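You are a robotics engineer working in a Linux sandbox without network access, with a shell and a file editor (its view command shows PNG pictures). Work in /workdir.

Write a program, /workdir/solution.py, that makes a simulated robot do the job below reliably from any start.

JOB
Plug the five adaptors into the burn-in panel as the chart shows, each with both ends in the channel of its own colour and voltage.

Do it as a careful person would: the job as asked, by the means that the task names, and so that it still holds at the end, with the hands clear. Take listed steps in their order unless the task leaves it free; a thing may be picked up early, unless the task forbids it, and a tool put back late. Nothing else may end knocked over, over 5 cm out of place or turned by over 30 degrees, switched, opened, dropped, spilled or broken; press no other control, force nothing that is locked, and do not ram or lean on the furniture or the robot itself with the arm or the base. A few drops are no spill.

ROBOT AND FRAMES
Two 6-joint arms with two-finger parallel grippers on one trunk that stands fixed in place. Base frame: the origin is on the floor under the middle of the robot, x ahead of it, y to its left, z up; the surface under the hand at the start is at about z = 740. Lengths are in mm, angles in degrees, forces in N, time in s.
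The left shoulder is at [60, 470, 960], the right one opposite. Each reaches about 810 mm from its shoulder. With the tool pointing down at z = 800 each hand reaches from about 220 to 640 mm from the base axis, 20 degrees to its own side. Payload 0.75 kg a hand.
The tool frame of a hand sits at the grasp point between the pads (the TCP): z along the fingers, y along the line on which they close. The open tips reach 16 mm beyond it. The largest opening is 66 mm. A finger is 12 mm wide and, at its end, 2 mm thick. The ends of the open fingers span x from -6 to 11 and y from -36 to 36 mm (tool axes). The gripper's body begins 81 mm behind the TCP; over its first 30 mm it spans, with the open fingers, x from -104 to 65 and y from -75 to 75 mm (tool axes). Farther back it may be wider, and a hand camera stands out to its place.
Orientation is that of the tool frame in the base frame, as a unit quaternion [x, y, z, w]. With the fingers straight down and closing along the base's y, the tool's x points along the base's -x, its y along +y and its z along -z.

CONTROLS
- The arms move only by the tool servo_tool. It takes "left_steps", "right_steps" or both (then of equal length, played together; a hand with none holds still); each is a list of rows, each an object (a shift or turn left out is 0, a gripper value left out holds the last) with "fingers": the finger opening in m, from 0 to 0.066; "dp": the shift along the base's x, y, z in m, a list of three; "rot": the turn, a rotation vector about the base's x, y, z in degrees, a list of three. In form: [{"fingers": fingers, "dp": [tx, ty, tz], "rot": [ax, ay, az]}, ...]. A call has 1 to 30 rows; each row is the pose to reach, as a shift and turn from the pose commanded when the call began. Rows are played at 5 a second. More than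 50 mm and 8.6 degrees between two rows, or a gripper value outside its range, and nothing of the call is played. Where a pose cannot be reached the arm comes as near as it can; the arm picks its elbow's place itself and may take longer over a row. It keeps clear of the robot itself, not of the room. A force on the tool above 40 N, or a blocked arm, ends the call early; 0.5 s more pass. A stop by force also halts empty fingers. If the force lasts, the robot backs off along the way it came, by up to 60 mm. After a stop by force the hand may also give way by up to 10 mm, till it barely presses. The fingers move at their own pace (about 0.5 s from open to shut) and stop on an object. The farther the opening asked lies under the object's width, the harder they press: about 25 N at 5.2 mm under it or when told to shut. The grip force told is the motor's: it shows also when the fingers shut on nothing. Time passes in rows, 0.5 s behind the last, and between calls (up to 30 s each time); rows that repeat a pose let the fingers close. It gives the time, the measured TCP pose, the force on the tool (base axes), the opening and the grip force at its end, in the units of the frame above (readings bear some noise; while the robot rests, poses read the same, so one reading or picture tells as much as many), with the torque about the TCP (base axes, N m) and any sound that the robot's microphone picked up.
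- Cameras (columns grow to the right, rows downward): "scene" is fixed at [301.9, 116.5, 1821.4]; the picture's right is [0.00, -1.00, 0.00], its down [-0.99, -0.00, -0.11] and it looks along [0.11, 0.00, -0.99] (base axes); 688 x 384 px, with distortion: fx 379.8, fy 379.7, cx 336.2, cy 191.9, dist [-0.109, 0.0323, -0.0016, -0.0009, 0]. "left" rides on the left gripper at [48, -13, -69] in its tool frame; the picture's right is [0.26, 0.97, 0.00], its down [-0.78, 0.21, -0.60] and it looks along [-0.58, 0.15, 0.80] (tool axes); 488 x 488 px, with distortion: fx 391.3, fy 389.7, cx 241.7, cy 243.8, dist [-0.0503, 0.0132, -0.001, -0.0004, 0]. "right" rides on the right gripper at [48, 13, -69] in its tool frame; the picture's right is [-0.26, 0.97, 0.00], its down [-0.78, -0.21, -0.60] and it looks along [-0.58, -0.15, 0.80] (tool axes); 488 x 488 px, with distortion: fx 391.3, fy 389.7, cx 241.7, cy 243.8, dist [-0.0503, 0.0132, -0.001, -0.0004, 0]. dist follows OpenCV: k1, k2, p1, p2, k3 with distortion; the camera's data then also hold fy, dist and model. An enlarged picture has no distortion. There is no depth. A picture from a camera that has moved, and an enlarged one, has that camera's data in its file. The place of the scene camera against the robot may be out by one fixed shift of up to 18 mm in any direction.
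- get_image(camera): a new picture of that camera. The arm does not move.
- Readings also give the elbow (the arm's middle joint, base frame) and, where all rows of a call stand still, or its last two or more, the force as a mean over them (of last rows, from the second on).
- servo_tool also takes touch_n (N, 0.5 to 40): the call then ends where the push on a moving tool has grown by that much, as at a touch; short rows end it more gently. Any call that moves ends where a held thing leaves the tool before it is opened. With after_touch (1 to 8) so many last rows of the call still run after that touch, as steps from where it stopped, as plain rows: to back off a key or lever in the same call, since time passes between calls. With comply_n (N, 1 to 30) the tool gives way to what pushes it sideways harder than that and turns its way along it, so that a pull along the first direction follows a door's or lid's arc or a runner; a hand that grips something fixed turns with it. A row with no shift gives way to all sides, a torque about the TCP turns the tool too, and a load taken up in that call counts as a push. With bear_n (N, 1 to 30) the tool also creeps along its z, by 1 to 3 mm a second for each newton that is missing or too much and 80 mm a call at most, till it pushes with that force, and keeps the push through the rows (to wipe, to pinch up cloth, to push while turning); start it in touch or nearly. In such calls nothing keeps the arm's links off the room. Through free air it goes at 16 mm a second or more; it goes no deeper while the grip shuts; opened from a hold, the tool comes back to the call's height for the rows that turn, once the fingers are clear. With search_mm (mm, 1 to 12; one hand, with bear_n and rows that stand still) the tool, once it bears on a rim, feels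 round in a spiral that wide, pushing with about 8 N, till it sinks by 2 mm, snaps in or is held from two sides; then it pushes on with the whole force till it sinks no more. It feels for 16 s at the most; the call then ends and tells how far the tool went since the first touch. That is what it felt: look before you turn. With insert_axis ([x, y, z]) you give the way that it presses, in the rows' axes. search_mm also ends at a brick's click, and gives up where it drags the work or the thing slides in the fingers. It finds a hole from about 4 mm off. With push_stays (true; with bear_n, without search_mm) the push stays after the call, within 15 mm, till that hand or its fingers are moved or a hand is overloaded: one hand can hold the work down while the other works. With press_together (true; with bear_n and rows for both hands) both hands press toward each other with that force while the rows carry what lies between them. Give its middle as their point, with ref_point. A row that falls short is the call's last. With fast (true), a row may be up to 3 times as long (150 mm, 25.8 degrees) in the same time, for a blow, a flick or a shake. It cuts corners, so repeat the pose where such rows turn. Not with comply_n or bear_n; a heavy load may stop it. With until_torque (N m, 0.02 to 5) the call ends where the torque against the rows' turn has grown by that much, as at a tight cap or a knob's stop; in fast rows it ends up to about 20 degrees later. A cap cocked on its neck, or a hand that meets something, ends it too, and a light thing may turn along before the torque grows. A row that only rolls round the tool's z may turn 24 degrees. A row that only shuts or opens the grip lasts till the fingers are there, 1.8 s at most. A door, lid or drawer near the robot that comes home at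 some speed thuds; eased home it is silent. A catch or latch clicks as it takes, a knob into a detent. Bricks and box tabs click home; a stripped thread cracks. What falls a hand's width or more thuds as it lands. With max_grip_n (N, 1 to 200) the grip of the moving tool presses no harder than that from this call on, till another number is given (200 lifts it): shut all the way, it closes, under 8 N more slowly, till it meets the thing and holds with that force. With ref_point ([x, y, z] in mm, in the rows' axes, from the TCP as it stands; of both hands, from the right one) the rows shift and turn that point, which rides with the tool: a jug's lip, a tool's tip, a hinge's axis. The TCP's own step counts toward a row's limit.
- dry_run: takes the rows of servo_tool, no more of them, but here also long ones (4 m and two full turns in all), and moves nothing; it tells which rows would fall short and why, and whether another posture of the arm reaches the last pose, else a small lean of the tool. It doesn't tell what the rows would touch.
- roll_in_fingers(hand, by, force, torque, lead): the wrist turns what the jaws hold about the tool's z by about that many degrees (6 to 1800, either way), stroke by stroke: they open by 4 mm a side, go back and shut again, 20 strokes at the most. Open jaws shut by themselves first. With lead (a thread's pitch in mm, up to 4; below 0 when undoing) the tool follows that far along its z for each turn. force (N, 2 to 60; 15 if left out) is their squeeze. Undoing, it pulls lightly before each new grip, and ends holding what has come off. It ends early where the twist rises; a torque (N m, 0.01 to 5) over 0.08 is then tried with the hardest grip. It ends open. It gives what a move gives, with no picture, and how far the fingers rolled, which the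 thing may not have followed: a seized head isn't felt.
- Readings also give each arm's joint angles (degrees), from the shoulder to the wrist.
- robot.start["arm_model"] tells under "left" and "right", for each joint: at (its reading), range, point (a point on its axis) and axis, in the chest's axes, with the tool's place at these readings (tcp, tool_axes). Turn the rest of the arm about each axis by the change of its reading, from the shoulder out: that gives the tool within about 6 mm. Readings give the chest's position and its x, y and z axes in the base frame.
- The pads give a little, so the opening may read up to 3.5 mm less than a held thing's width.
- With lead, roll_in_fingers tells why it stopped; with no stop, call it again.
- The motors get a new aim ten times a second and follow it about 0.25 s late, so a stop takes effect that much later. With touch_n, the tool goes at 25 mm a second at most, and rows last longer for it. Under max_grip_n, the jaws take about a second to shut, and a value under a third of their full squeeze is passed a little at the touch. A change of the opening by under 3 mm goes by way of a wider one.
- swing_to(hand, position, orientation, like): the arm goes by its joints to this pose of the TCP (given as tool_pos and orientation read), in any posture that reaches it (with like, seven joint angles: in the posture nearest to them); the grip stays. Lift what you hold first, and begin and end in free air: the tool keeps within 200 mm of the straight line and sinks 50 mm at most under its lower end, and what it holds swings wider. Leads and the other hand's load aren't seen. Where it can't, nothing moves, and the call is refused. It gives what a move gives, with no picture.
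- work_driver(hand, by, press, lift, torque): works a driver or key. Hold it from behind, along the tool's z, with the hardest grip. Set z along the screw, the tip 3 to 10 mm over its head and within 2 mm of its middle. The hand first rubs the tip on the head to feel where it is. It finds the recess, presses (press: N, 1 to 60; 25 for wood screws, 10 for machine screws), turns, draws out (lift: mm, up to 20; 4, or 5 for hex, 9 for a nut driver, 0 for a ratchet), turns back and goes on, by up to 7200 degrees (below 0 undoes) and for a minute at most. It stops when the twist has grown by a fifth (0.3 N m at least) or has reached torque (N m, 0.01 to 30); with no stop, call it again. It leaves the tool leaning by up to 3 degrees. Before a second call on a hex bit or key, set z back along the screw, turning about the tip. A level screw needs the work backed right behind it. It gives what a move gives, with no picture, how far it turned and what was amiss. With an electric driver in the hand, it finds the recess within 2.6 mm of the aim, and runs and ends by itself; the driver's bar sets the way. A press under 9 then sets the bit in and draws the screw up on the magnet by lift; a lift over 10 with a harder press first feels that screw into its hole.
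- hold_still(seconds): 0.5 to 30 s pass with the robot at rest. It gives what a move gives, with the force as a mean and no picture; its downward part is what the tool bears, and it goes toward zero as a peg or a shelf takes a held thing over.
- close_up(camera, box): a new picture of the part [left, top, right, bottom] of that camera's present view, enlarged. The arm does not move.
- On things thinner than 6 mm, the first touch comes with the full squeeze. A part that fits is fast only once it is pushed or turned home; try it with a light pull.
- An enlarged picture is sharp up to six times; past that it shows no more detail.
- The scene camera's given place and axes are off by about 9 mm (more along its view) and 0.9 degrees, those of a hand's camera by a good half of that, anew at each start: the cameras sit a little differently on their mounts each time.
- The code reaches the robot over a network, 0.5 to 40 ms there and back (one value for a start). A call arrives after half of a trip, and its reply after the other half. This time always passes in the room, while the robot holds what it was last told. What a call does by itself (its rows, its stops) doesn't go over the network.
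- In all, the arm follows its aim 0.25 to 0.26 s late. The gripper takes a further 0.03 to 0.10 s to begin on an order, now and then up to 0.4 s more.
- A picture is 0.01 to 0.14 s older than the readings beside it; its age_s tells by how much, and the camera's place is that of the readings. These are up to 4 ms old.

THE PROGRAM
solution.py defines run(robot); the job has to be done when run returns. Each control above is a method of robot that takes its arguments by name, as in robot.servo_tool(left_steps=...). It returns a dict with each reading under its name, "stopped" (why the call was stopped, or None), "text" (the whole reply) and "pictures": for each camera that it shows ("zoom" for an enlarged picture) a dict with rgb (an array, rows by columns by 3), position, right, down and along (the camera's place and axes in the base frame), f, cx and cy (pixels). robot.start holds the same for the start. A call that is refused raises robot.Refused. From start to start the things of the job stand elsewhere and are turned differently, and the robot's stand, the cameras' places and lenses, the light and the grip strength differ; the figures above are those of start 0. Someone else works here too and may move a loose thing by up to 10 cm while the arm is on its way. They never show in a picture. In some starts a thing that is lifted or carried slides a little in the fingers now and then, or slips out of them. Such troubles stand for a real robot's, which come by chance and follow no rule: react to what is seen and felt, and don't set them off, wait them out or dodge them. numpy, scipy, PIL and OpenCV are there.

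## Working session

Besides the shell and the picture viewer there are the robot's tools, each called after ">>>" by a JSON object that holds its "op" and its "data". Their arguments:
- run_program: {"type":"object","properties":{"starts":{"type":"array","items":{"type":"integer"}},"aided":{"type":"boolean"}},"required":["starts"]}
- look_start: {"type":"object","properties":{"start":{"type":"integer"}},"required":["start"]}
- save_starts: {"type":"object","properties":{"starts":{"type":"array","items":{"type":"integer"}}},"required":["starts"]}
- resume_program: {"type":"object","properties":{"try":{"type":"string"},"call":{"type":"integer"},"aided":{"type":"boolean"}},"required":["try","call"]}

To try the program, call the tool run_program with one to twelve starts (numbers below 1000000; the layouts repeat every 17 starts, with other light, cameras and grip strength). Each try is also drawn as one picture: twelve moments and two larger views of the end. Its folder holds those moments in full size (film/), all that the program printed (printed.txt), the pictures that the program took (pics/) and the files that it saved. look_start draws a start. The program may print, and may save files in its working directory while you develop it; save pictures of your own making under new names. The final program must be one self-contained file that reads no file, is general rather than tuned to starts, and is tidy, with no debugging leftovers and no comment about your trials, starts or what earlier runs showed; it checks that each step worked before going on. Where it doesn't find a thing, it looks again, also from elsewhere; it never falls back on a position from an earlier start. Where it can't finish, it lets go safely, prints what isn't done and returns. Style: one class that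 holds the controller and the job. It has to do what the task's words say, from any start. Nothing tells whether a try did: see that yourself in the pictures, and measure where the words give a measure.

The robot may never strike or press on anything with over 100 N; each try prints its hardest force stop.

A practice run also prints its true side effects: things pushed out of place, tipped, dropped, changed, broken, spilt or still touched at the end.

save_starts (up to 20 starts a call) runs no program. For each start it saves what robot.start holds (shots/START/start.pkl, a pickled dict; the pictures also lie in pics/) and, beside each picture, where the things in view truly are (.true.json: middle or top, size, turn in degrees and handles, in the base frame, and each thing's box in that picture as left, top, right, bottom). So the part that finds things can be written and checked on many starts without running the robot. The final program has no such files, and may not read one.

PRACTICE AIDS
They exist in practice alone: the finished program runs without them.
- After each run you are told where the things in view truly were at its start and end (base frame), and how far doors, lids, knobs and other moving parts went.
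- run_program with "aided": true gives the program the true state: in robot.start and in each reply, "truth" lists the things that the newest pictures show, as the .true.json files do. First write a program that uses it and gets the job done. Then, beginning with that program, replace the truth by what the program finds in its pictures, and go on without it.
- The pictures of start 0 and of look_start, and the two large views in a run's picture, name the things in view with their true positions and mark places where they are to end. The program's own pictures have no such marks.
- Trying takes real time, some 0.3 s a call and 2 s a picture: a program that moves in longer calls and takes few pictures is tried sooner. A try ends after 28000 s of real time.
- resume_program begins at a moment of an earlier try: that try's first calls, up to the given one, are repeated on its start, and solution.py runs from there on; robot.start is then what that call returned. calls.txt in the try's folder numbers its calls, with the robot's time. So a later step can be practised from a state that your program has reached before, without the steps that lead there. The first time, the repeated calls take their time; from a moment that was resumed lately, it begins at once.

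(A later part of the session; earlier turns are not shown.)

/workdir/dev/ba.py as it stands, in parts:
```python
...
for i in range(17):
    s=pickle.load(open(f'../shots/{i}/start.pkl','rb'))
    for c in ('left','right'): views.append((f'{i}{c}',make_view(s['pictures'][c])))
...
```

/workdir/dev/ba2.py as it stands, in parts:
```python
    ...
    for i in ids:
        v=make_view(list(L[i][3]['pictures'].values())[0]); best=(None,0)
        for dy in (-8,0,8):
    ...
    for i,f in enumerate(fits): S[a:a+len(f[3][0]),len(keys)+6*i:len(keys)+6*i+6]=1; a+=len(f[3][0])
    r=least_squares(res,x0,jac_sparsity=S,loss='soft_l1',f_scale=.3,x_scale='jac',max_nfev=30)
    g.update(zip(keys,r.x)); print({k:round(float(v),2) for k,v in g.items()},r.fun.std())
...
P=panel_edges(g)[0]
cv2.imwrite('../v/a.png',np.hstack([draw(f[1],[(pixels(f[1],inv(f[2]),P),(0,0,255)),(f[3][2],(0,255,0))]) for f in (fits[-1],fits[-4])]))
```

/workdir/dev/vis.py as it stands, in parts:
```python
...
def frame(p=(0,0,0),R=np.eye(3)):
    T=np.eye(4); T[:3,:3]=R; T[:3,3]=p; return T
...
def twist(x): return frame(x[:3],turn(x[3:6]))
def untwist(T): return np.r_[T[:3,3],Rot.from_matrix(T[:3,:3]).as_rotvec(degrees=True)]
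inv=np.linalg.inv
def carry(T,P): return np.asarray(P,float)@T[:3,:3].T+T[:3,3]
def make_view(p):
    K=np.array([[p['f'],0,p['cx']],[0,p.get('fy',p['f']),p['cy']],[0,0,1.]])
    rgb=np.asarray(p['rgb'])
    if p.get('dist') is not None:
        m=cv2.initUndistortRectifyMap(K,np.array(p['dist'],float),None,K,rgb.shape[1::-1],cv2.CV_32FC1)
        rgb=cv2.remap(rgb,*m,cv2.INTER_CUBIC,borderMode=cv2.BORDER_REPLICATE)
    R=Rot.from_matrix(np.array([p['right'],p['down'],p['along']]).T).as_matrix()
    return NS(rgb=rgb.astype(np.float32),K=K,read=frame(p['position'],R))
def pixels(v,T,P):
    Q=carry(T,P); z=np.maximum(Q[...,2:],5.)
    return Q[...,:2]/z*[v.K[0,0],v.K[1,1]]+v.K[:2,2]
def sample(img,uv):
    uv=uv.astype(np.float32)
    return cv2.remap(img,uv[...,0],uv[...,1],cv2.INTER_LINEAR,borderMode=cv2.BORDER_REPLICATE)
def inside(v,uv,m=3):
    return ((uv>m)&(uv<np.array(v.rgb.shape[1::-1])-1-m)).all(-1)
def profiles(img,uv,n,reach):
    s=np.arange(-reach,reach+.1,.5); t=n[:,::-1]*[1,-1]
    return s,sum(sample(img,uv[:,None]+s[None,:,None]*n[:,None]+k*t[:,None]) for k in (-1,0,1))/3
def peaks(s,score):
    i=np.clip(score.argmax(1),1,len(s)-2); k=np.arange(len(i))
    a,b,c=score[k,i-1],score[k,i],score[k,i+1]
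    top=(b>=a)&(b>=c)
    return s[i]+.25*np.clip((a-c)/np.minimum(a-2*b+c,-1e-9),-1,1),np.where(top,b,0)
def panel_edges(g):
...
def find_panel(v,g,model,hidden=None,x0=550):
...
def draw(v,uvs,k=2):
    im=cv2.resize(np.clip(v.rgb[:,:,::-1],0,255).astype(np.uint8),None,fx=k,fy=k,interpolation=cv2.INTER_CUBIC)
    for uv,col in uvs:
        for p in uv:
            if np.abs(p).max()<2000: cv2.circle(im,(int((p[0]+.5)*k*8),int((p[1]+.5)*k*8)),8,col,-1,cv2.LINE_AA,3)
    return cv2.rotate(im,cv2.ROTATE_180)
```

View /workdir/v/a.png

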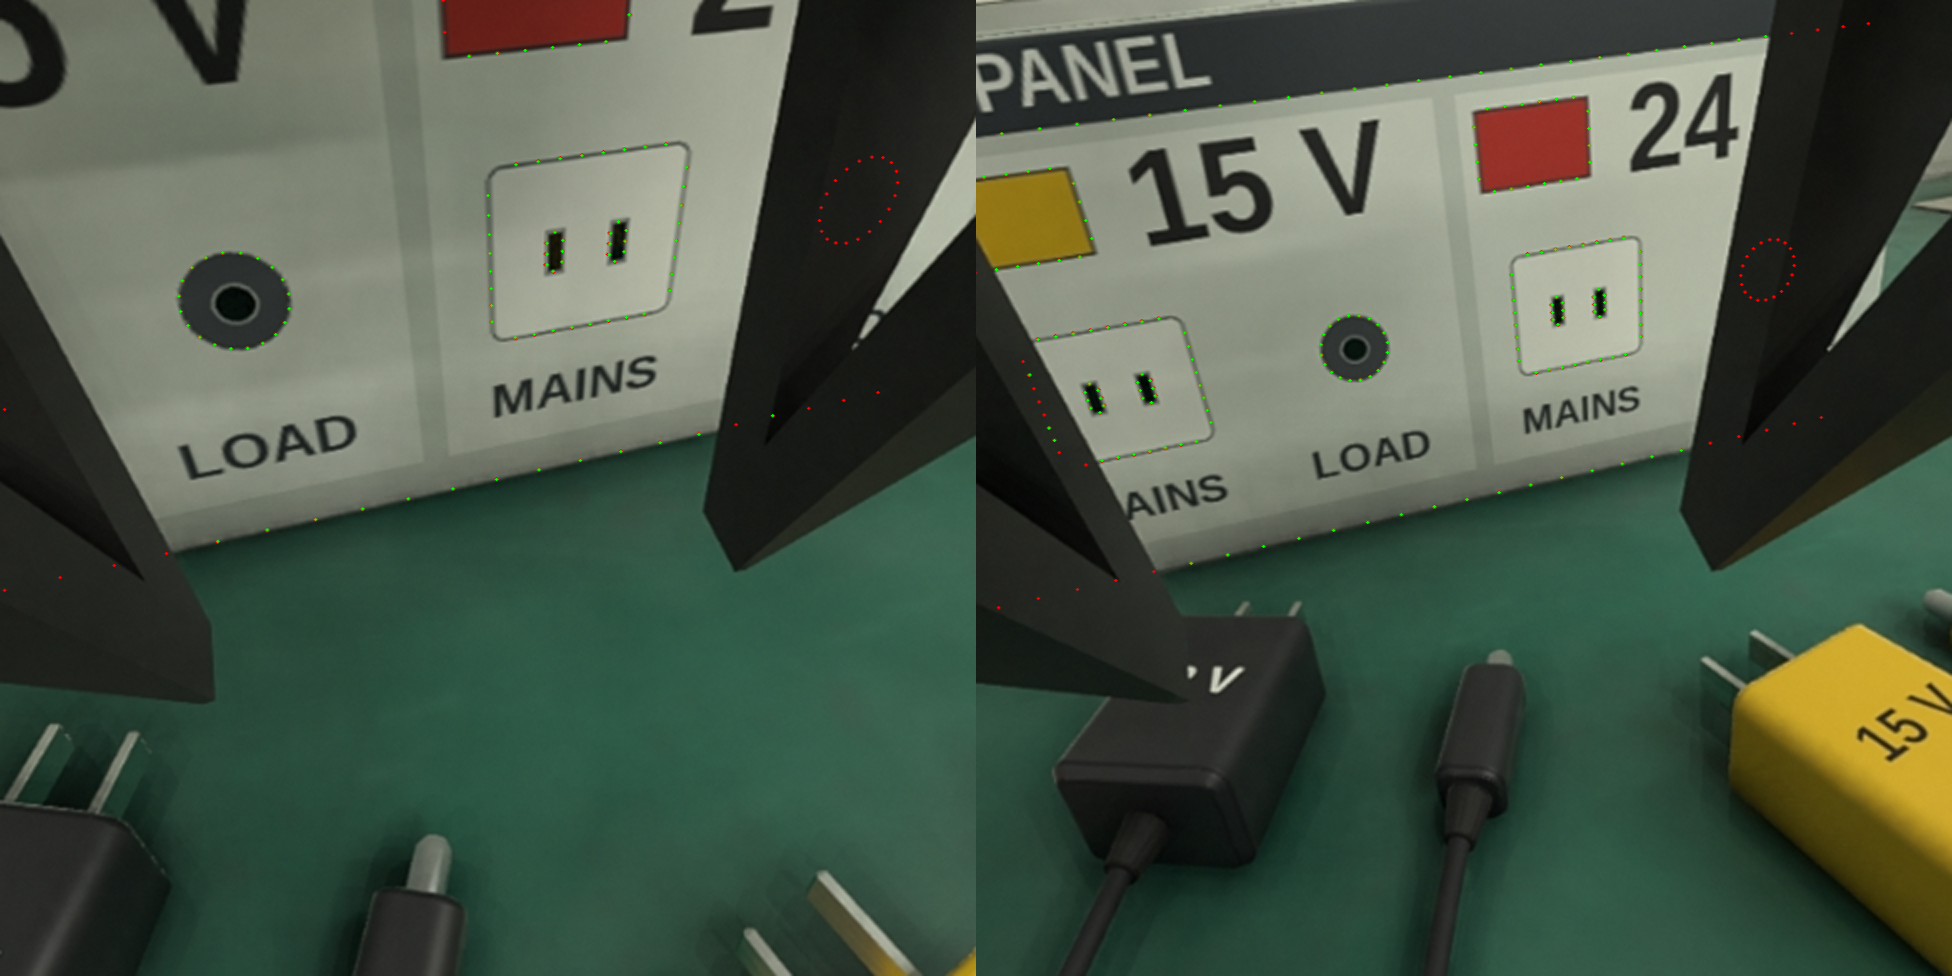

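```bash
cd /workdir/dev; sed -i 's/^G=dict.*/G=dict(pitch=124,h=53,pw=19,ph=17,py=-.15,pz=.1,s0=-5,s1=25.1,s2=34.1,s3=53.3,sl=6.35,sw=1.6,sh=4,jy=60,jz=.3,jr=8.9,b0=114.3,bot=.5)/' vis.py; cat > col.py <<'E'
from vis import *
import json
model=panel_edges(G); out=[]; cols={}
for i in range(17):
    s=pickle.load(open(f'../shots/{i}/start.pkl','rb'))
    for c in ('left','right'):
        v=make_view(s['pictures'][c]); C,n,fr,m=find_panel(v,G,model)
        P=np.array([[0,(2-k)*124+30-dy,z] for k in range(5) for dy in (30,35,40,75,80) for z in (45,55,70,75)])
        uv=pixels(v,inv(C),P); w=sample(v.rgb,uv[None])[0][inside(v,uv)]; w=w[w.sum(1)>.7*w.sum(1).max()]; w=np.median(w,0)
        tr=[t for t in json.load(open(f'../shots/{i}/pics/000_{c}.true.json'))['things'] if t['name'] in('mains adaptor','barrel plug')]
        out.append((i,c,v,C,w,tr))
        raw=s['pictures'][c]['rgb']/w
        ms=[t for t in json.load(open(f'../shots/{i}/pics/000_scene.true.json'))['things'] if t['name']=='mains adaptor']
        for t in tr:
            if 'box' in t and t['name']=='mains adaptor' and min(t['box'])>0 and max(t['box'])<488:
                k=[a['centre'] for a in ms].index(t['centre']); b=t['box']; x,y=(b[0]+b[2])//2,(b[1]+b[3])//2
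                cols.setdefault(k,[]).append(np.median(raw[y-9:y+9,x-9:x+9].reshape(-1,3),0))
        uv=pixels(v,inv(C),np.array([[-25,y,0] for y in range(-300,300,10)])); cols.setdefault('table',[]).append(np.median(sample(v.rgb,uv[None])[0][inside(v,uv)],0)/w)
        cols.setdefault('w',[]).append(w/255)
for k,a in cols.items():
    a=np.array(a); f=np.c_[a.mean(1),(a[:,0]-a[:,1])/a.sum(1),(a[:,2]-a[:,1])/a.sum(1)]
    print(k,len(a),np.median(a,0),np.percentile(f,[0,15,50,85,100],axis=0).T.tolist() and np.percentile(f,[0,15,50,85,100],axis=0).T.ravel())
pickle.dump(out,open('starts.pkl','wb'))
ims=[]
for i,c,v,C,w,tr in out[8:16]+out[22:26]:
    X,Y=np.meshgrid(np.arange(20,-330,-1.5),np.arange(380,-380,-1.5),indexing='ij')
    uv=pixels(v,inv(C),np.stack([X,Y,0*X+12],-1)); ims.append(np.clip(sample(v.rgb,uv)*inside(v,uv)[...,None]/w*180,0,255)[:,:,::-1].astype(np.uint8))
cv2.imwrite('../v/a.png',np.vstack([np.hstack(ims[j*3:j*3+3]) for j in range(4)]))
E
python3 col.py
```

```text
table 34 [0.26 0.44 0.39] [ 0.33  0.36  0.37  0.38  0.4  -0.17 -0.17 -0.16 -0.15 -0.14 -0.05 -0.05 -0.05 -0.04 -0.04]
w 34 [0.66 0.67 0.61] [ 0.52  0.59  0.66  0.72  0.75 -0.05 -0.02 -0.01  0.01  0.02 -0.04 -0.04 -0.02 -0.    0.01]
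2 21 [0.29 0.29 0.3 ] [ 0.26  0.28  0.29  0.31  0.33 -0.01  0.    0.01  0.01  0.01  0.    0.01  0.01  0.02  0.02]
3 17 [1.18 0.93 0.27] [ 0.76  0.77  0.79  0.84  0.87  0.1   0.1   0.1   0.11  0.11 -0.29 -0.29 -0.28 -0.27 -0.27]
0 14 [1.23 1.2  1.2 ] [ 1.15  1.17  1.21  1.27  1.3   0.    0.01  0.01  0.01  0.01 -0.   -0.   -0.    0.    0.  ]
1 16 [0.32 0.49 0.9 ] [ 0.53  0.54  0.57  0.59  0.63 -0.11 -0.11 -0.1  -0.09 -0.07  0.2   0.23  0.24  0.24  0.25]
4 18 [1.   0.34 0.32] [ 0.23  0.46  0.56  0.59  0.64 -0.09  0.36  0.4   0.41  0.43 -0.04 -0.02 -0.02 -0.01  0.  ]
```

View /workdir/v/a.png

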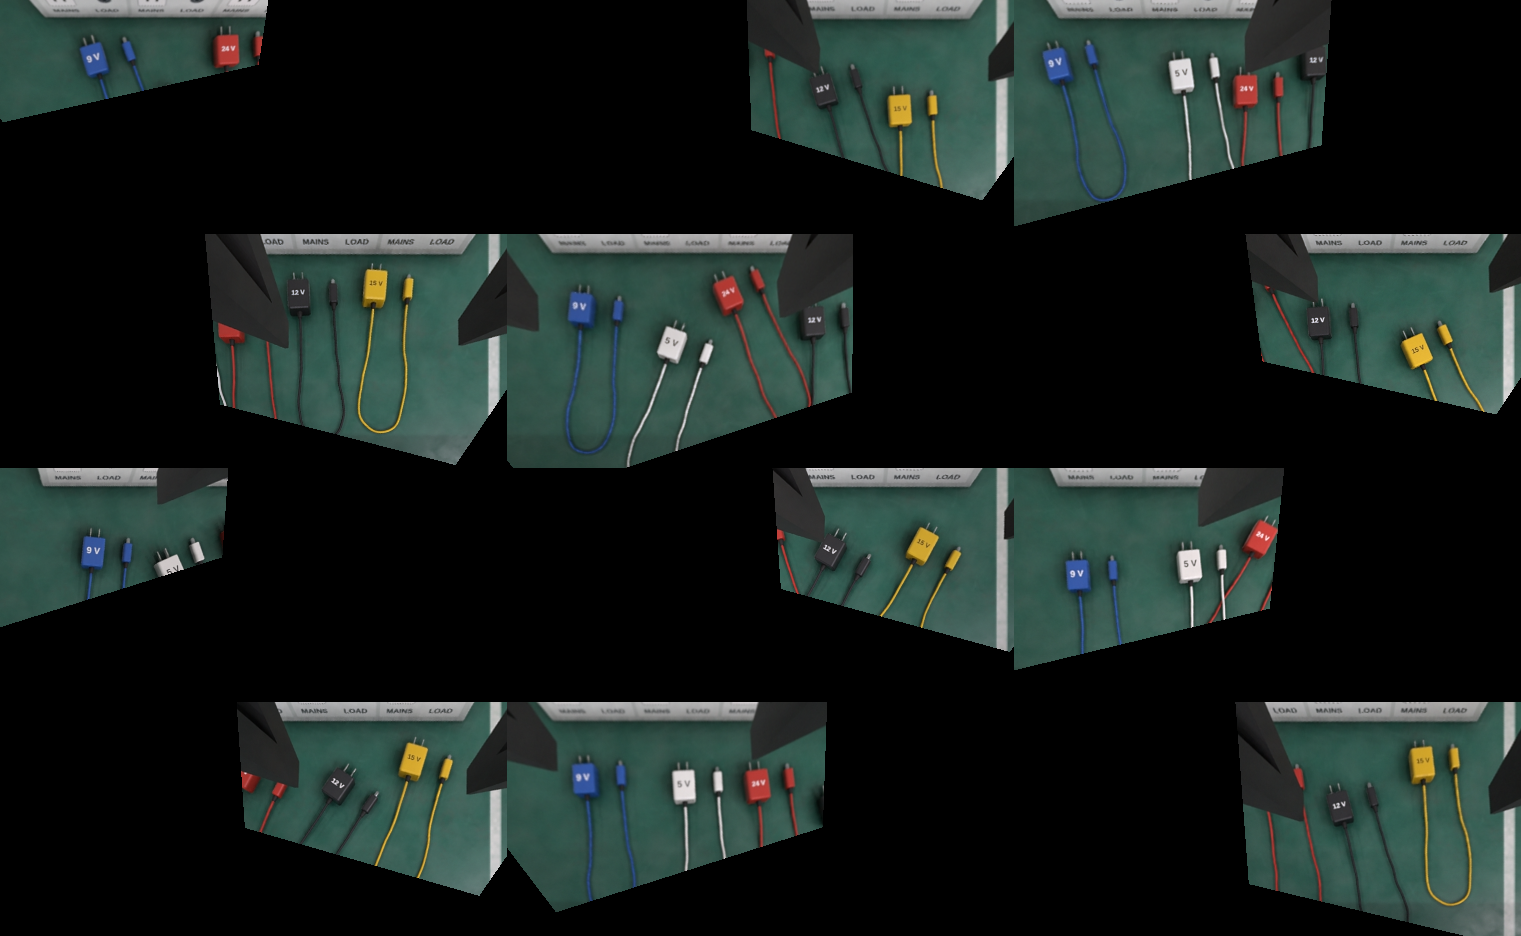

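```bash
cd /workdir/dev; cat >> vis.py <<'E'
def ramp(x,a,b): return np.clip((x-a)/(b-a),0,1)
def balance(v,C,w=None):
    if w is None:
        P=np.array([[0,(2-k)*124+30-dy,z] for k in range(5) for dy in (25,30,35,40,75,80,85) for z in (15,45,55,70,75)])
        uv=pixels(v,inv(C),P); w=sample(v.rgb,uv[None])[0][inside(v,uv)]; w=w[w.sum(1)>.7*w.sum(1).max()]; w=np.median(w,0)
    v.col=cv2.GaussianBlur(v.rgb,(0,0),.7)/w
    s=v.col.sum(2)+.03; v.a=(v.col[...,0]-v.col[...,1])/s; v.b=(v.col[...,2]-v.col[...,1])/s; v.l=s/3
    return w
def member(v,c):
    a,b,l=v.a,v.b,v.l
    grey=ramp(a,-.11,-.04)*ramp(a,.12,.07)*ramp(b,-.12,-.07)*ramp(b,.13,.08)
    return {'white':grey*ramp(l,.5,.7),'black':grey*ramp(l,.6,.42),'blue':ramp(b,.04,.15)*ramp(a,.05,0),'yellow':ramp(b,-.1,-.2)*ramp(a,-.06,.03),'red':ramp(a,.1,.25)*ramp(b,-.2,-.13)}[c].astype(np.float32)
def outline(v,T,verts,gap=5.):
    uv=pixels(v,T,verts); h=cv2.convexHull(uv.astype(np.float32),returnPoints=False).ravel()
    z=np.maximum(carry(T,verts)[:,2],5); j=np.roll(h,-1); d=uv[j]-uv[h]; L=np.linalg.norm(d,axis=1)+1e-9
    n=d[:,::-1]*[1,-1]/L[:,None]; n*=np.sign((n*(uv[h]-uv[h].mean(0))).sum(1))[:,None]
    c=np.r_[0,np.cumsum(L)]; s=np.arange(gap/2,c[-1],gap); e=np.searchsorted(c,s)-1; f=(s-c[e])/L[e]
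    f=f*z[h[e]]/(f*z[h[e]]+(1-f)*z[j[e]])
    return h[e],j[e],f[:,None],n[e]
def solid_marks(v,T,verts,mem,reach,hidden=None,gap=5.):
    i,j,f,n=outline(v,T,verts,gap); P=verts[i]*(1-f)+verts[j]*f; uv=pixels(v,T,P)
    ok=inside(v,uv,5)
    if hidden is not None: ok&=sample(hidden,uv[None])[0]==0
    i,j,f,n,uv=i[ok],j[ok],f[ok],n[ok],uv[ok]
    if not ok.any(): return (i,j,f),n,uv,ok[ok]
    s,m=profiles(mem,uv,n,reach+4); _,c=profiles(v.col,uv,n,reach+4)
    g=np.linalg.norm(gf(c,1.5,axis=1,order=1),axis=2)
    drop=np.clip(m[:,:-10]-m[:,10:],0,1)
    sc=np.sqrt(g[:,5:-5]/(g.max(1,keepdims=True)+1e-6))*np.sqrt(drop)*np.exp(-.25*(s[5:-5]/reach)**2)*(drop>.3)
    off,st=peaks(s[5:-5],sc)
    return (i,j,f),n,uv+n*off[:,None],st>.35
def bar(L,w,h,r,c):
    a=np.radians(np.arange(0,91,18)); out=[]
    for x,k in ((0,c),(-c,0),(c-L,0),(-L,c)):
        for sy in (-1,1):
            for sz in (-1,1): out.append(np.c_[0*a+x,sy*(w-r+(r-k)*np.cos(a)),sz*(h-r+(r-k)*np.sin(a))])
    return np.vstack(out)
def finger(p,side,width):
    x0,x1,zt,k0,k1,th,ky,o0,o1=p; out=[]
    for d in (0,55):
        for y,a,b in ((0,k0,k1),(th+ky*d,o0,o1)):
            out+=[[x0-a*d,side*(width/2+y),zt-d],[x1+b*d,side*(width/2+y),zt-d]]
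    return np.array(out)
def mount(h):
    s=1 if h=='right' else -1
    return frame((48,13*s,-69),Rot.from_matrix(np.array([[-.26*s,.97,0],[-.78,-.21*s,-.6],[-.58,-.15*s,.8]]).T).as_matrix())
E
cat > fing.py <<'E'
from vis import *
from scipy.optimize import least_squares
from scipy.sparse import lil_matrix
S=pickle.load(open('starts.pkl','rb')); items=[]; M0=[]; ms={'left':[],'right':[]}
for i,c,v,C,w,tr in S:
    s=pickle.load(open(f'../shots/{i}/start.pkl','rb')); balance(v,C)
    ms[c].append(inv(frame(s[c+'_tool_pos'],Rot.from_quat(s[c+'_orientation']).as_matrix()))@v.read)
    items.append([len(M0),v,66.,member(v,'black')]); M0.append(mount(c))
for c in ms: print(c,np.mean([untwist(inv(mount(c))@m) for m in ms[c]],0),np.std([untwist(inv(mount(c))@m) for m in ms[c]],0))
L=pickle.load(open('../runs/004_start0/log.pkl','rb'))
for k,w in ((0,66),(1,45),(2,25),(3,10)):
    v=make_view(L[k][3]['pictures']['right']); balance(v,None,S[1][4]); items.append([1,v,w,member(v,'black')])
p=np.array([-5,5,16,.2,.25,2,.2,.2,.25]); X=np.zeros((len(M0),6)); sig=np.array([3,3,3,.35,.35,.35])
def cam(k,x): return frame(x[:3])@M0[k]@twist(np.r_[0,0,0,x[3:]])
for it,reach in enumerate((30,30,20,14,10,6,4,3,3)):
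    marks=[]
    for k,v,w,mem in items:
        for side in (-1,1):
            (i,j,f),n,tg,ok=solid_marks(v,inv(cam(k,X[k])),finger(p,side,w),mem,reach)
            marks.append((k,v,w,side,i[ok],j[ok],f[ok],n[ok],tg[ok]))
    def res(x):
        out=[]
        for k,v,w,side,i,j,f,n,tg in marks:
            V=finger(x[:9],side,w); out.append(((pixels(v,inv(cam(k,x[9+6*k:][:6])),V[i]*(1-f)+V[j]*f)-tg)*n).sum(1))
        return np.r_[np.concatenate(out),(x[9:].reshape(-1,6)/sig).ravel()*.5,(x[:9]-[-5,5,16,.2,.25,2,.2,.2,.25])/[1,1,1,.05,.05,.3,.05,.05,.05]*.5]
    x0=np.r_[p,X.ravel()]; Sp=lil_matrix((len(res(x0)),len(x0)));a=0
    for m in marks: Sp[a:a+len(m[4]),:9]=1; Sp[a:a+len(m[4]),9+6*m[0]:15+6*m[0]]=1; a+=len(m[4])
    for q in range(len(x0)): Sp[a+q,(q+9)%len(x0)]=1
    r=least_squares(res,x0,jac_sparsity=Sp,loss='cauchy',f_scale=max(.5,reach/5),x_scale='jac',max_nfev=25)
    p=r.x[:9]; X=r.x[9:].reshape(-1,6); print(reach,np.round(p,3).tolist(),np.median(abs(r.fun)),X.mean(0),X.std(0))
print(X[:6], X[::2].mean(0),X[1::2].mean(0))
ims=[]
for q in (2,5,9,len(items)-2):
    k,v,w,mem=items[q]; pts=[]
    for side in (-1,1):
        V=finger(p,side,w); i,j,f,n=outline(v,inv(cam(k,X[k])),V); pts.append((pixels(v,inv(cam(k,X[k])),V[i]*(1-f)+V[j]*f),(0,0,255)))
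    ims.append(draw(v,pts,1))
cv2.imwrite('../v/a.png',np.hstack(ims))
E
python3 fing.py
```

```text
left [ 0.36 -0.47  0.6   0.09  0.08  0.16] [0.89 0.67 0.56 0.06 0.05 0.05]
right [-0.47  0.25 -0.27  0.11 -0.02 -0.13] [0.79 0.86 0.59 0.06 0.04 0.08]
30 [-4.516, 5.23, 16.151, 0.186, -0.159, 2.074, 0.212, 0.219, 0.289] 1.295579447881975 [-1.13 -0.04 -0.76 -0.59 -0.06 -0.14] [2.1  1.1  5.19 1.31 0.73 0.67]
30 [-4.364, 5.316, 16.296, 0.176, -0.956, 1.501, 0.227, 0.255, 0.297] 1.2999926889791222 [-1.22 -0.08 -0.61 -0.6  -0.12 -0.02] [2.11 1.33 5.48 1.44 0.77 0.96]
20 [1.576, 5.259, 16.438, 1.427, -0.791, 1.582, 0.231, 0.446, 0.288] 1.5474830461781417 [-1.11 -0.11 -1.1  -0.61 -0.14  0.09] [2.14 1.26 5.66 1.35 0.75 0.88]
14 [-0.075, 5.183, 16.514, 1.117, -2.67, 1.765, 0.237, 0.491, 0.283] 1.21517336937706 [-1.08 -0.07 -1.24 -0.62 -0.14  0.13] [2.22 1.3  5.87 1.27 0.74 0.88]
10 [-0.123, 5.165, 16.603, 3.696, -2.756, 1.822, 0.244, 0.446, 0.278] 0.7933570233771738 [-1.07 -0.08 -1.19 -0.62 -0.17  0.13] [2.26 1.33 5.9  1.22 0.73 0.89]
6 [-1.309, 5.169, 16.652, 3.422, -8.512, 1.905, 0.246, 0.318, 0.275] 0.5220698023575161 [-1.07 -0.07 -1.22 -0.61 -0.17  0.13] [2.28 1.35 5.9  1.18 0.73 0.89]
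4 [-1.081, 5.169, 16.669, 10.597, -8.681, 1.938, 0.251, 0.18, 0.272] 0.4095729939327067 [-1.08 -0.06 -1.2  -0.61 -0.17  0.13] [2.3  1.36 5.96 1.14 0.73 0.89]
3 [-1.164, 5.176, 16.677, 9.825, -39.19, 1.93, 0.254, 0.194, 0.271] 0.3388939300267931 [-1.09 -0.05 -1.2  -0.6  -0.17  0.11] [2.32 1.37 5.97 1.11 0.73 0.89]
3 [2.027, 5.172, 16.695, 42.082, -38.141, 1.937, 0.256, 0.181, 0.27] 0.318985092654701 [-1.09 -0.05 -1.21 -0.6  -0.17  0.11] [2.34 1.37 6.   1.07 0.73 0.88]
[[-5.42 -1.1  -2.45 -0.13 -1.55 -0.39]
 [-1.8  -1.01 -1.93  0.24 -0.93  0.43]
 [ 0.56  0.87  7.23  0.3   0.1  -0.24]
 [ 0.5  -1.21 -1.22 -0.1  -0.86  0.79]
 [ 1.33 -1.   -6.23  0.32 -0.76 -0.17]
 [-4.75 -1.93  5.86 -1.46 -0.51 -0.39]] [-0.69  0.26 -0.89 -0.09 -0.18 -0.17] [-1.49 -0.36 -1.53 -1.1  -0.16  0.39]
```

View /workdir/v/a.png

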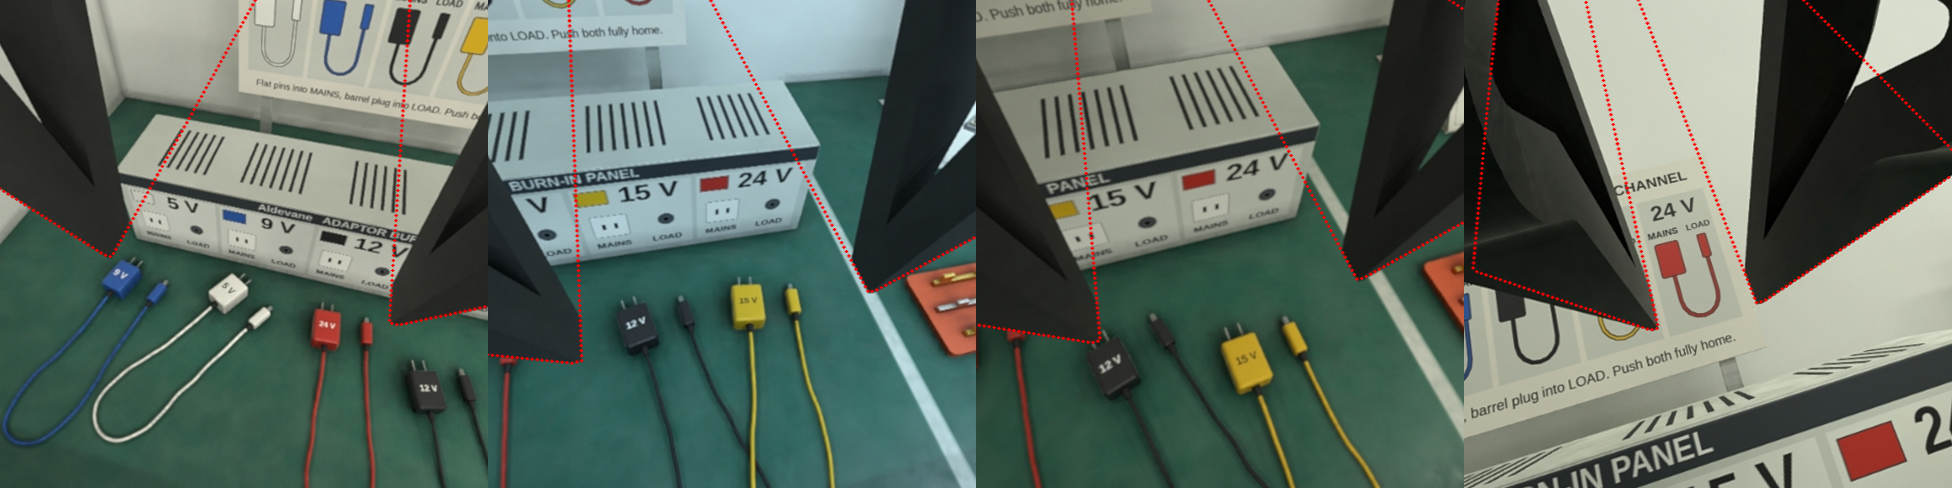

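```bash
cd /workdir/dev; python3 - <<'E'
s=open('vis.py').read()
s=s.replace("x0,x1,zt,k0,k1,th,ky,o0,o1=p; out=[]","x1,zt,k0,th,ky,o1=p; x0=-x1; k1=k0; o0=k0; out=[]")
open('vis.py','w').write(s)
s=open('fing.py').read()
s=s.replace("M0.append(mount(c))","M0.append(ms[c][-1])").replace("[-5,5,16,.2,.25,2,.2,.2,.25]","[5,16,.23,2,.23,.25]").replace("[1,1,1,.05,.05,.3,.05,.05,.05]*.5","[1,1,.05,.3,.05,.05]*.5")
s=s.replace(":9",":6").replace("9:","6:").replace("9+","6+").replace("15+","12+").replace("q+9","q+6").replace("'cauchy'","'soft_l1'")
s=s.replace("    def res(x):","    ws=1\n    def res(x):").replace("return np.r_[np.concatenate(out),","return np.r_[np.concatenate(out)*ws,").replace("    x0=np.r_[p,X.ravel()];","    x0=np.r_[p,X.ravel()]; ws=.4/(1+(res(x0)[:-len(x0)]/max(1,reach/2))**2);")
open('fing.py','w').write(s)
E
python3 fing.py
```

```text
left [ 0.36 -0.47  0.6   0.09  0.08  0.16] [0.89 0.67 0.56 0.06 0.05 0.05]
right [-0.47  0.25 -0.27  0.11 -0.02 -0.13] [0.79 0.86 0.59 0.06 0.04 0.08]
30 [4.791, 16.633, 0.216, 4.098, 0.185, 0.28] 0.4006633334790408 [-1.47 -0.12 -0.19  0.05  0.05 -0.21] [2.7  2.55 3.86 1.81 1.8  1.19]
30 [4.981, 16.933, 0.209, 3.142, 0.193, 0.268] 0.4603955099789744 [-2.39  0.54 -0.26  0.37 -0.34 -0.39] [3.28 2.77 4.04 2.05 1.96 1.25]
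20 [5.044, 17.313, 0.204, 2.555, 0.204, 0.262] 0.36228627564523846 [-2.77  0.75 -0.39  0.59 -0.43 -0.34] [3.17 2.54 4.91 1.9  1.72 1.09]
14 [5.108, 17.338, 0.195, 2.123, 0.217, 0.26] 0.2612411655071175 [-2.6   0.76 -0.4   0.49 -0.42 -0.29] [3.09 2.4  5.29 1.77 1.54 1.02]
10 [5.145, 17.431, 0.187, 1.853, 0.229, 0.259] 0.19949103128729892 [-2.37  0.66 -0.52  0.41 -0.38 -0.23] [2.95 2.52 5.66 1.57 1.52 0.96]
6 [5.159, 17.47, 0.178, 1.678, 0.237, 0.259] 0.125673998737206 [-2.01  0.53 -0.65  0.27 -0.3  -0.18] [2.87 2.65 5.83 1.43 1.56 0.88]
4 [5.13, 17.542, 0.172, 1.633, 0.241, 0.261] 0.08723152135096032 [-1.72  0.42 -0.77  0.15 -0.25 -0.14] [2.81 2.78 5.96 1.31 1.61 0.8 ]
3 [5.1, 17.644, 0.168, 1.613, 0.243, 0.262] 0.06493499323268374 [-1.51  0.34 -0.81  0.08 -0.21 -0.13] [2.75 2.94 6.01 1.22 1.66 0.76]
3 [5.081, 17.718, 0.167, 1.595, 0.245, 0.263] 0.0609642308056302 [-1.45  0.3  -0.83  0.06 -0.2  -0.12] [2.72 3.01 6.05 1.17 1.69 0.75]
[[ 2.95 -0.45  2.    0.26 -0.3  -2.72]
 [-4.33 -0.24 -0.07  0.96 -1.04  0.56]
 [ 1.89  3.97  6.47  0.92 -1.45 -0.35]
 [ 2.54 -1.18 -3.14  0.16 -0.44  1.24]
 [-0.15  0.52 -6.61  0.87 -2.1  -0.33]
 [-1.89 -1.83  9.04 -4.88  0.06 -0.66]] [-0.77  2.7  -1.36  0.56 -1.59 -0.57] [-2.13 -2.1  -0.3  -0.44  1.19  0.34]
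```

View /workdir/v/a.png

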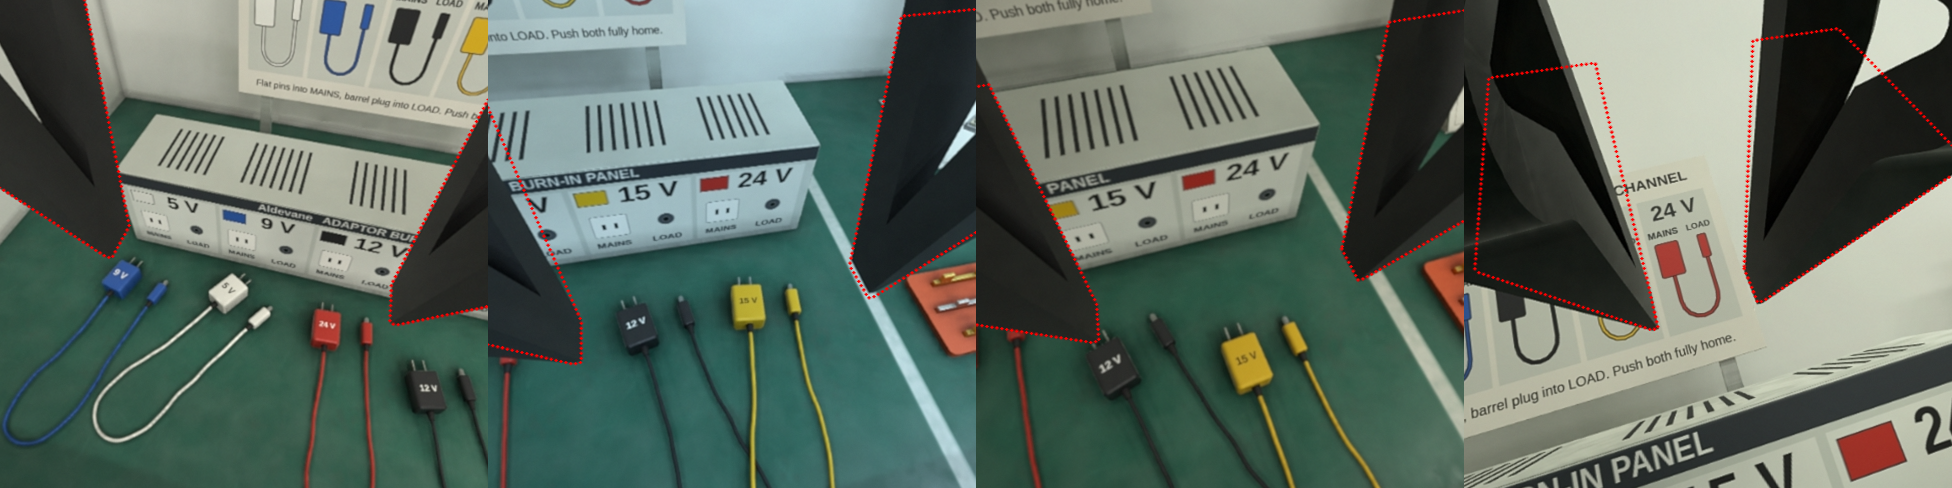

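```bash
cd /workdir/dev; python3 - <<'E'
s=open('vis.py').read()
a=s.index('def finger(');b=s.index('def mount')
s=s[:a]+'''def finger(p,side,width,length=35):
    x1,zt,k0,th,ky,o1,ki,d0=p; out=[]
    for d in (0,length):
        for y,a in ((d0+ki*d,k0),(th+ky*d,o1)):
            out+=[[-x1-k0*d,side*(width/2+y),zt-d],[x1+a*d,side*(width/2+y),zt-d]]
    return np.array(out)
'''+s[b:]
open('vis.py','w').write(s)
E
cat > fing.py <<'E'
from vis import *
S=pickle.load(open('starts.pkl','rb')); items=[]; M0=[]
for i,c,v,C,w,tr in S:
    s=pickle.load(open(f'../shots/{i}/start.pkl','rb')); balance(v,C)
    items.append([len(M0),v,66.,member(v,'black')]); M0.append(inv(frame(s[c+'_tool_pos'],Rot.from_quat(s[c+'_orientation']).as_matrix()))@v.read)
L=pickle.load(open('../runs/004_start0/log.pkl','rb'))
for k,w in ((0,66),(1,45),(2,25),(3,10)):
    v=make_view(L[k][3]['pictures']['right']); balance(v,None,S[1][4]); items.append([1,v,w,member(v,'black')])
p0=np.array([5,16,.2,2,.25,.23,.03,0]); sp=np.array([1,1,.05,.5,.05,.05,.05,.3]); p=p0.copy(); NP=8
X=np.zeros((len(M0),6)); sig=np.array([3,3,3,.35,.35,.35])
def cam(k,x): return frame(x[:3])@M0[k]@twist(np.r_[0,0,0,x[3:]])
for it,reach in enumerate((40,30,30,20,14,10,6,4,3,3,3)):
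    marks=[]
    for k,v,w,mem in items:
        for side in (-1,1):
            (i,j,f),n,tg,ok=solid_marks(v,inv(cam(k,X[k])),finger(p,side,w),mem,reach); ok&=(i<4)|(j<4)
            marks.append((k,v,w,side,i[ok],j[ok],f[ok],n[ok],tg[ok]))
    for _ in range(3):
        H=np.diag(np.r_[sp,np.tile(sig,len(M0))]**-2.); g=H@np.r_[p-p0,X.ravel()]; rs=[]
        for k,v,w,side,i,j,f,n,tg in marks:
            def res(x):
                V=finger(x[:NP],side,w); return ((pixels(v,inv(cam(k,x[NP:])),V[i]*(1-f)+V[j]*f)-tg)*n).sum(1)
            x=np.r_[p,X[k]]; r=res(x); J=np.array([(res(x+e*1e-3)-r)*1e3 for e in np.eye(len(x))]).T; sc=max(.7,reach/3)
            wt=1/(1+(r/sc)**2)**2/sc**2/3; idx=np.r_[:NP,NP+6*k:NP+6*k+6]; H[np.ix_(idx,idx)]+=J.T@(J*wt[:,None]); g[idx]+=J.T@(wt*r); rs.append(r)
        d=np.linalg.solve(H,g); p-=d[:NP]; X-=d[NP:].reshape(-1,6)
    print(reach,np.round(p,3).tolist(),np.percentile(abs(np.concatenate(rs)),[50,90]),X.mean(0),X.std(0))
print(X[:6], X[::2].mean(0),X[1::2].mean(0))
ims=[]
for q in (2,5,9,len(items)-2):
    k,v,w,mem=items[q]; pts=[]
    for side in (-1,1):
        V=finger(p,side,w); i,j,f,n=outline(v,inv(cam(k,X[k])),V); pts.append((pixels(v,inv(cam(k,X[k])),V[i]*(1-f)+V[j]*f),(0,0,255)))
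    ims.append(draw(v,pts,1))
cv2.imwrite('../v/a.png',np.hstack(ims))
E
python3 fing.py | tail -9
```

```text
3 [5.05, 17.422, 0.31, 2.073, 0.38, 0.221, 0.076, 0.284] [0.12 0.48] [-2.03 -0.66 -0.38 -0.07 -0.01 -0.03] [3.18 3.03 3.79 0.13 0.18 0.33]
3 [5.052, 17.428, 0.31, 2.069, 0.38, 0.221, 0.076, 0.288] [0.12 0.47] [-2.03 -0.66 -0.38 -0.07 -0.01 -0.03] [3.18 3.03 3.79 0.13 0.18 0.33]
3 [5.051, 17.42, 0.31, 2.072, 0.38, 0.221, 0.076, 0.289] [0.12 0.47] [-2.03 -0.66 -0.38 -0.07 -0.01 -0.03] [3.18 3.03 3.8  0.13 0.18 0.33]
[[-6.93 -4.09 -2.74 -0.17 -0.17 -0.26]
 [-1.89 -1.   -2.04  0.15 -0.22  0.11]
 [ 2.71  0.85  6.36  0.1   0.05 -0.22]
 [ 0.5  -4.92  4.28  0.04  0.02 -0.33]
 [ 0.66 -3.8  -7.22 -0.01 -0.18 -0.1 ]
 [-7.09 -3.74  5.22 -0.2   0.24 -0.39]] [-0.97 -0.44 -1.67 -0.05 -0.12 -0.13] [-3.09 -0.88  0.92 -0.09  0.1   0.06]
```

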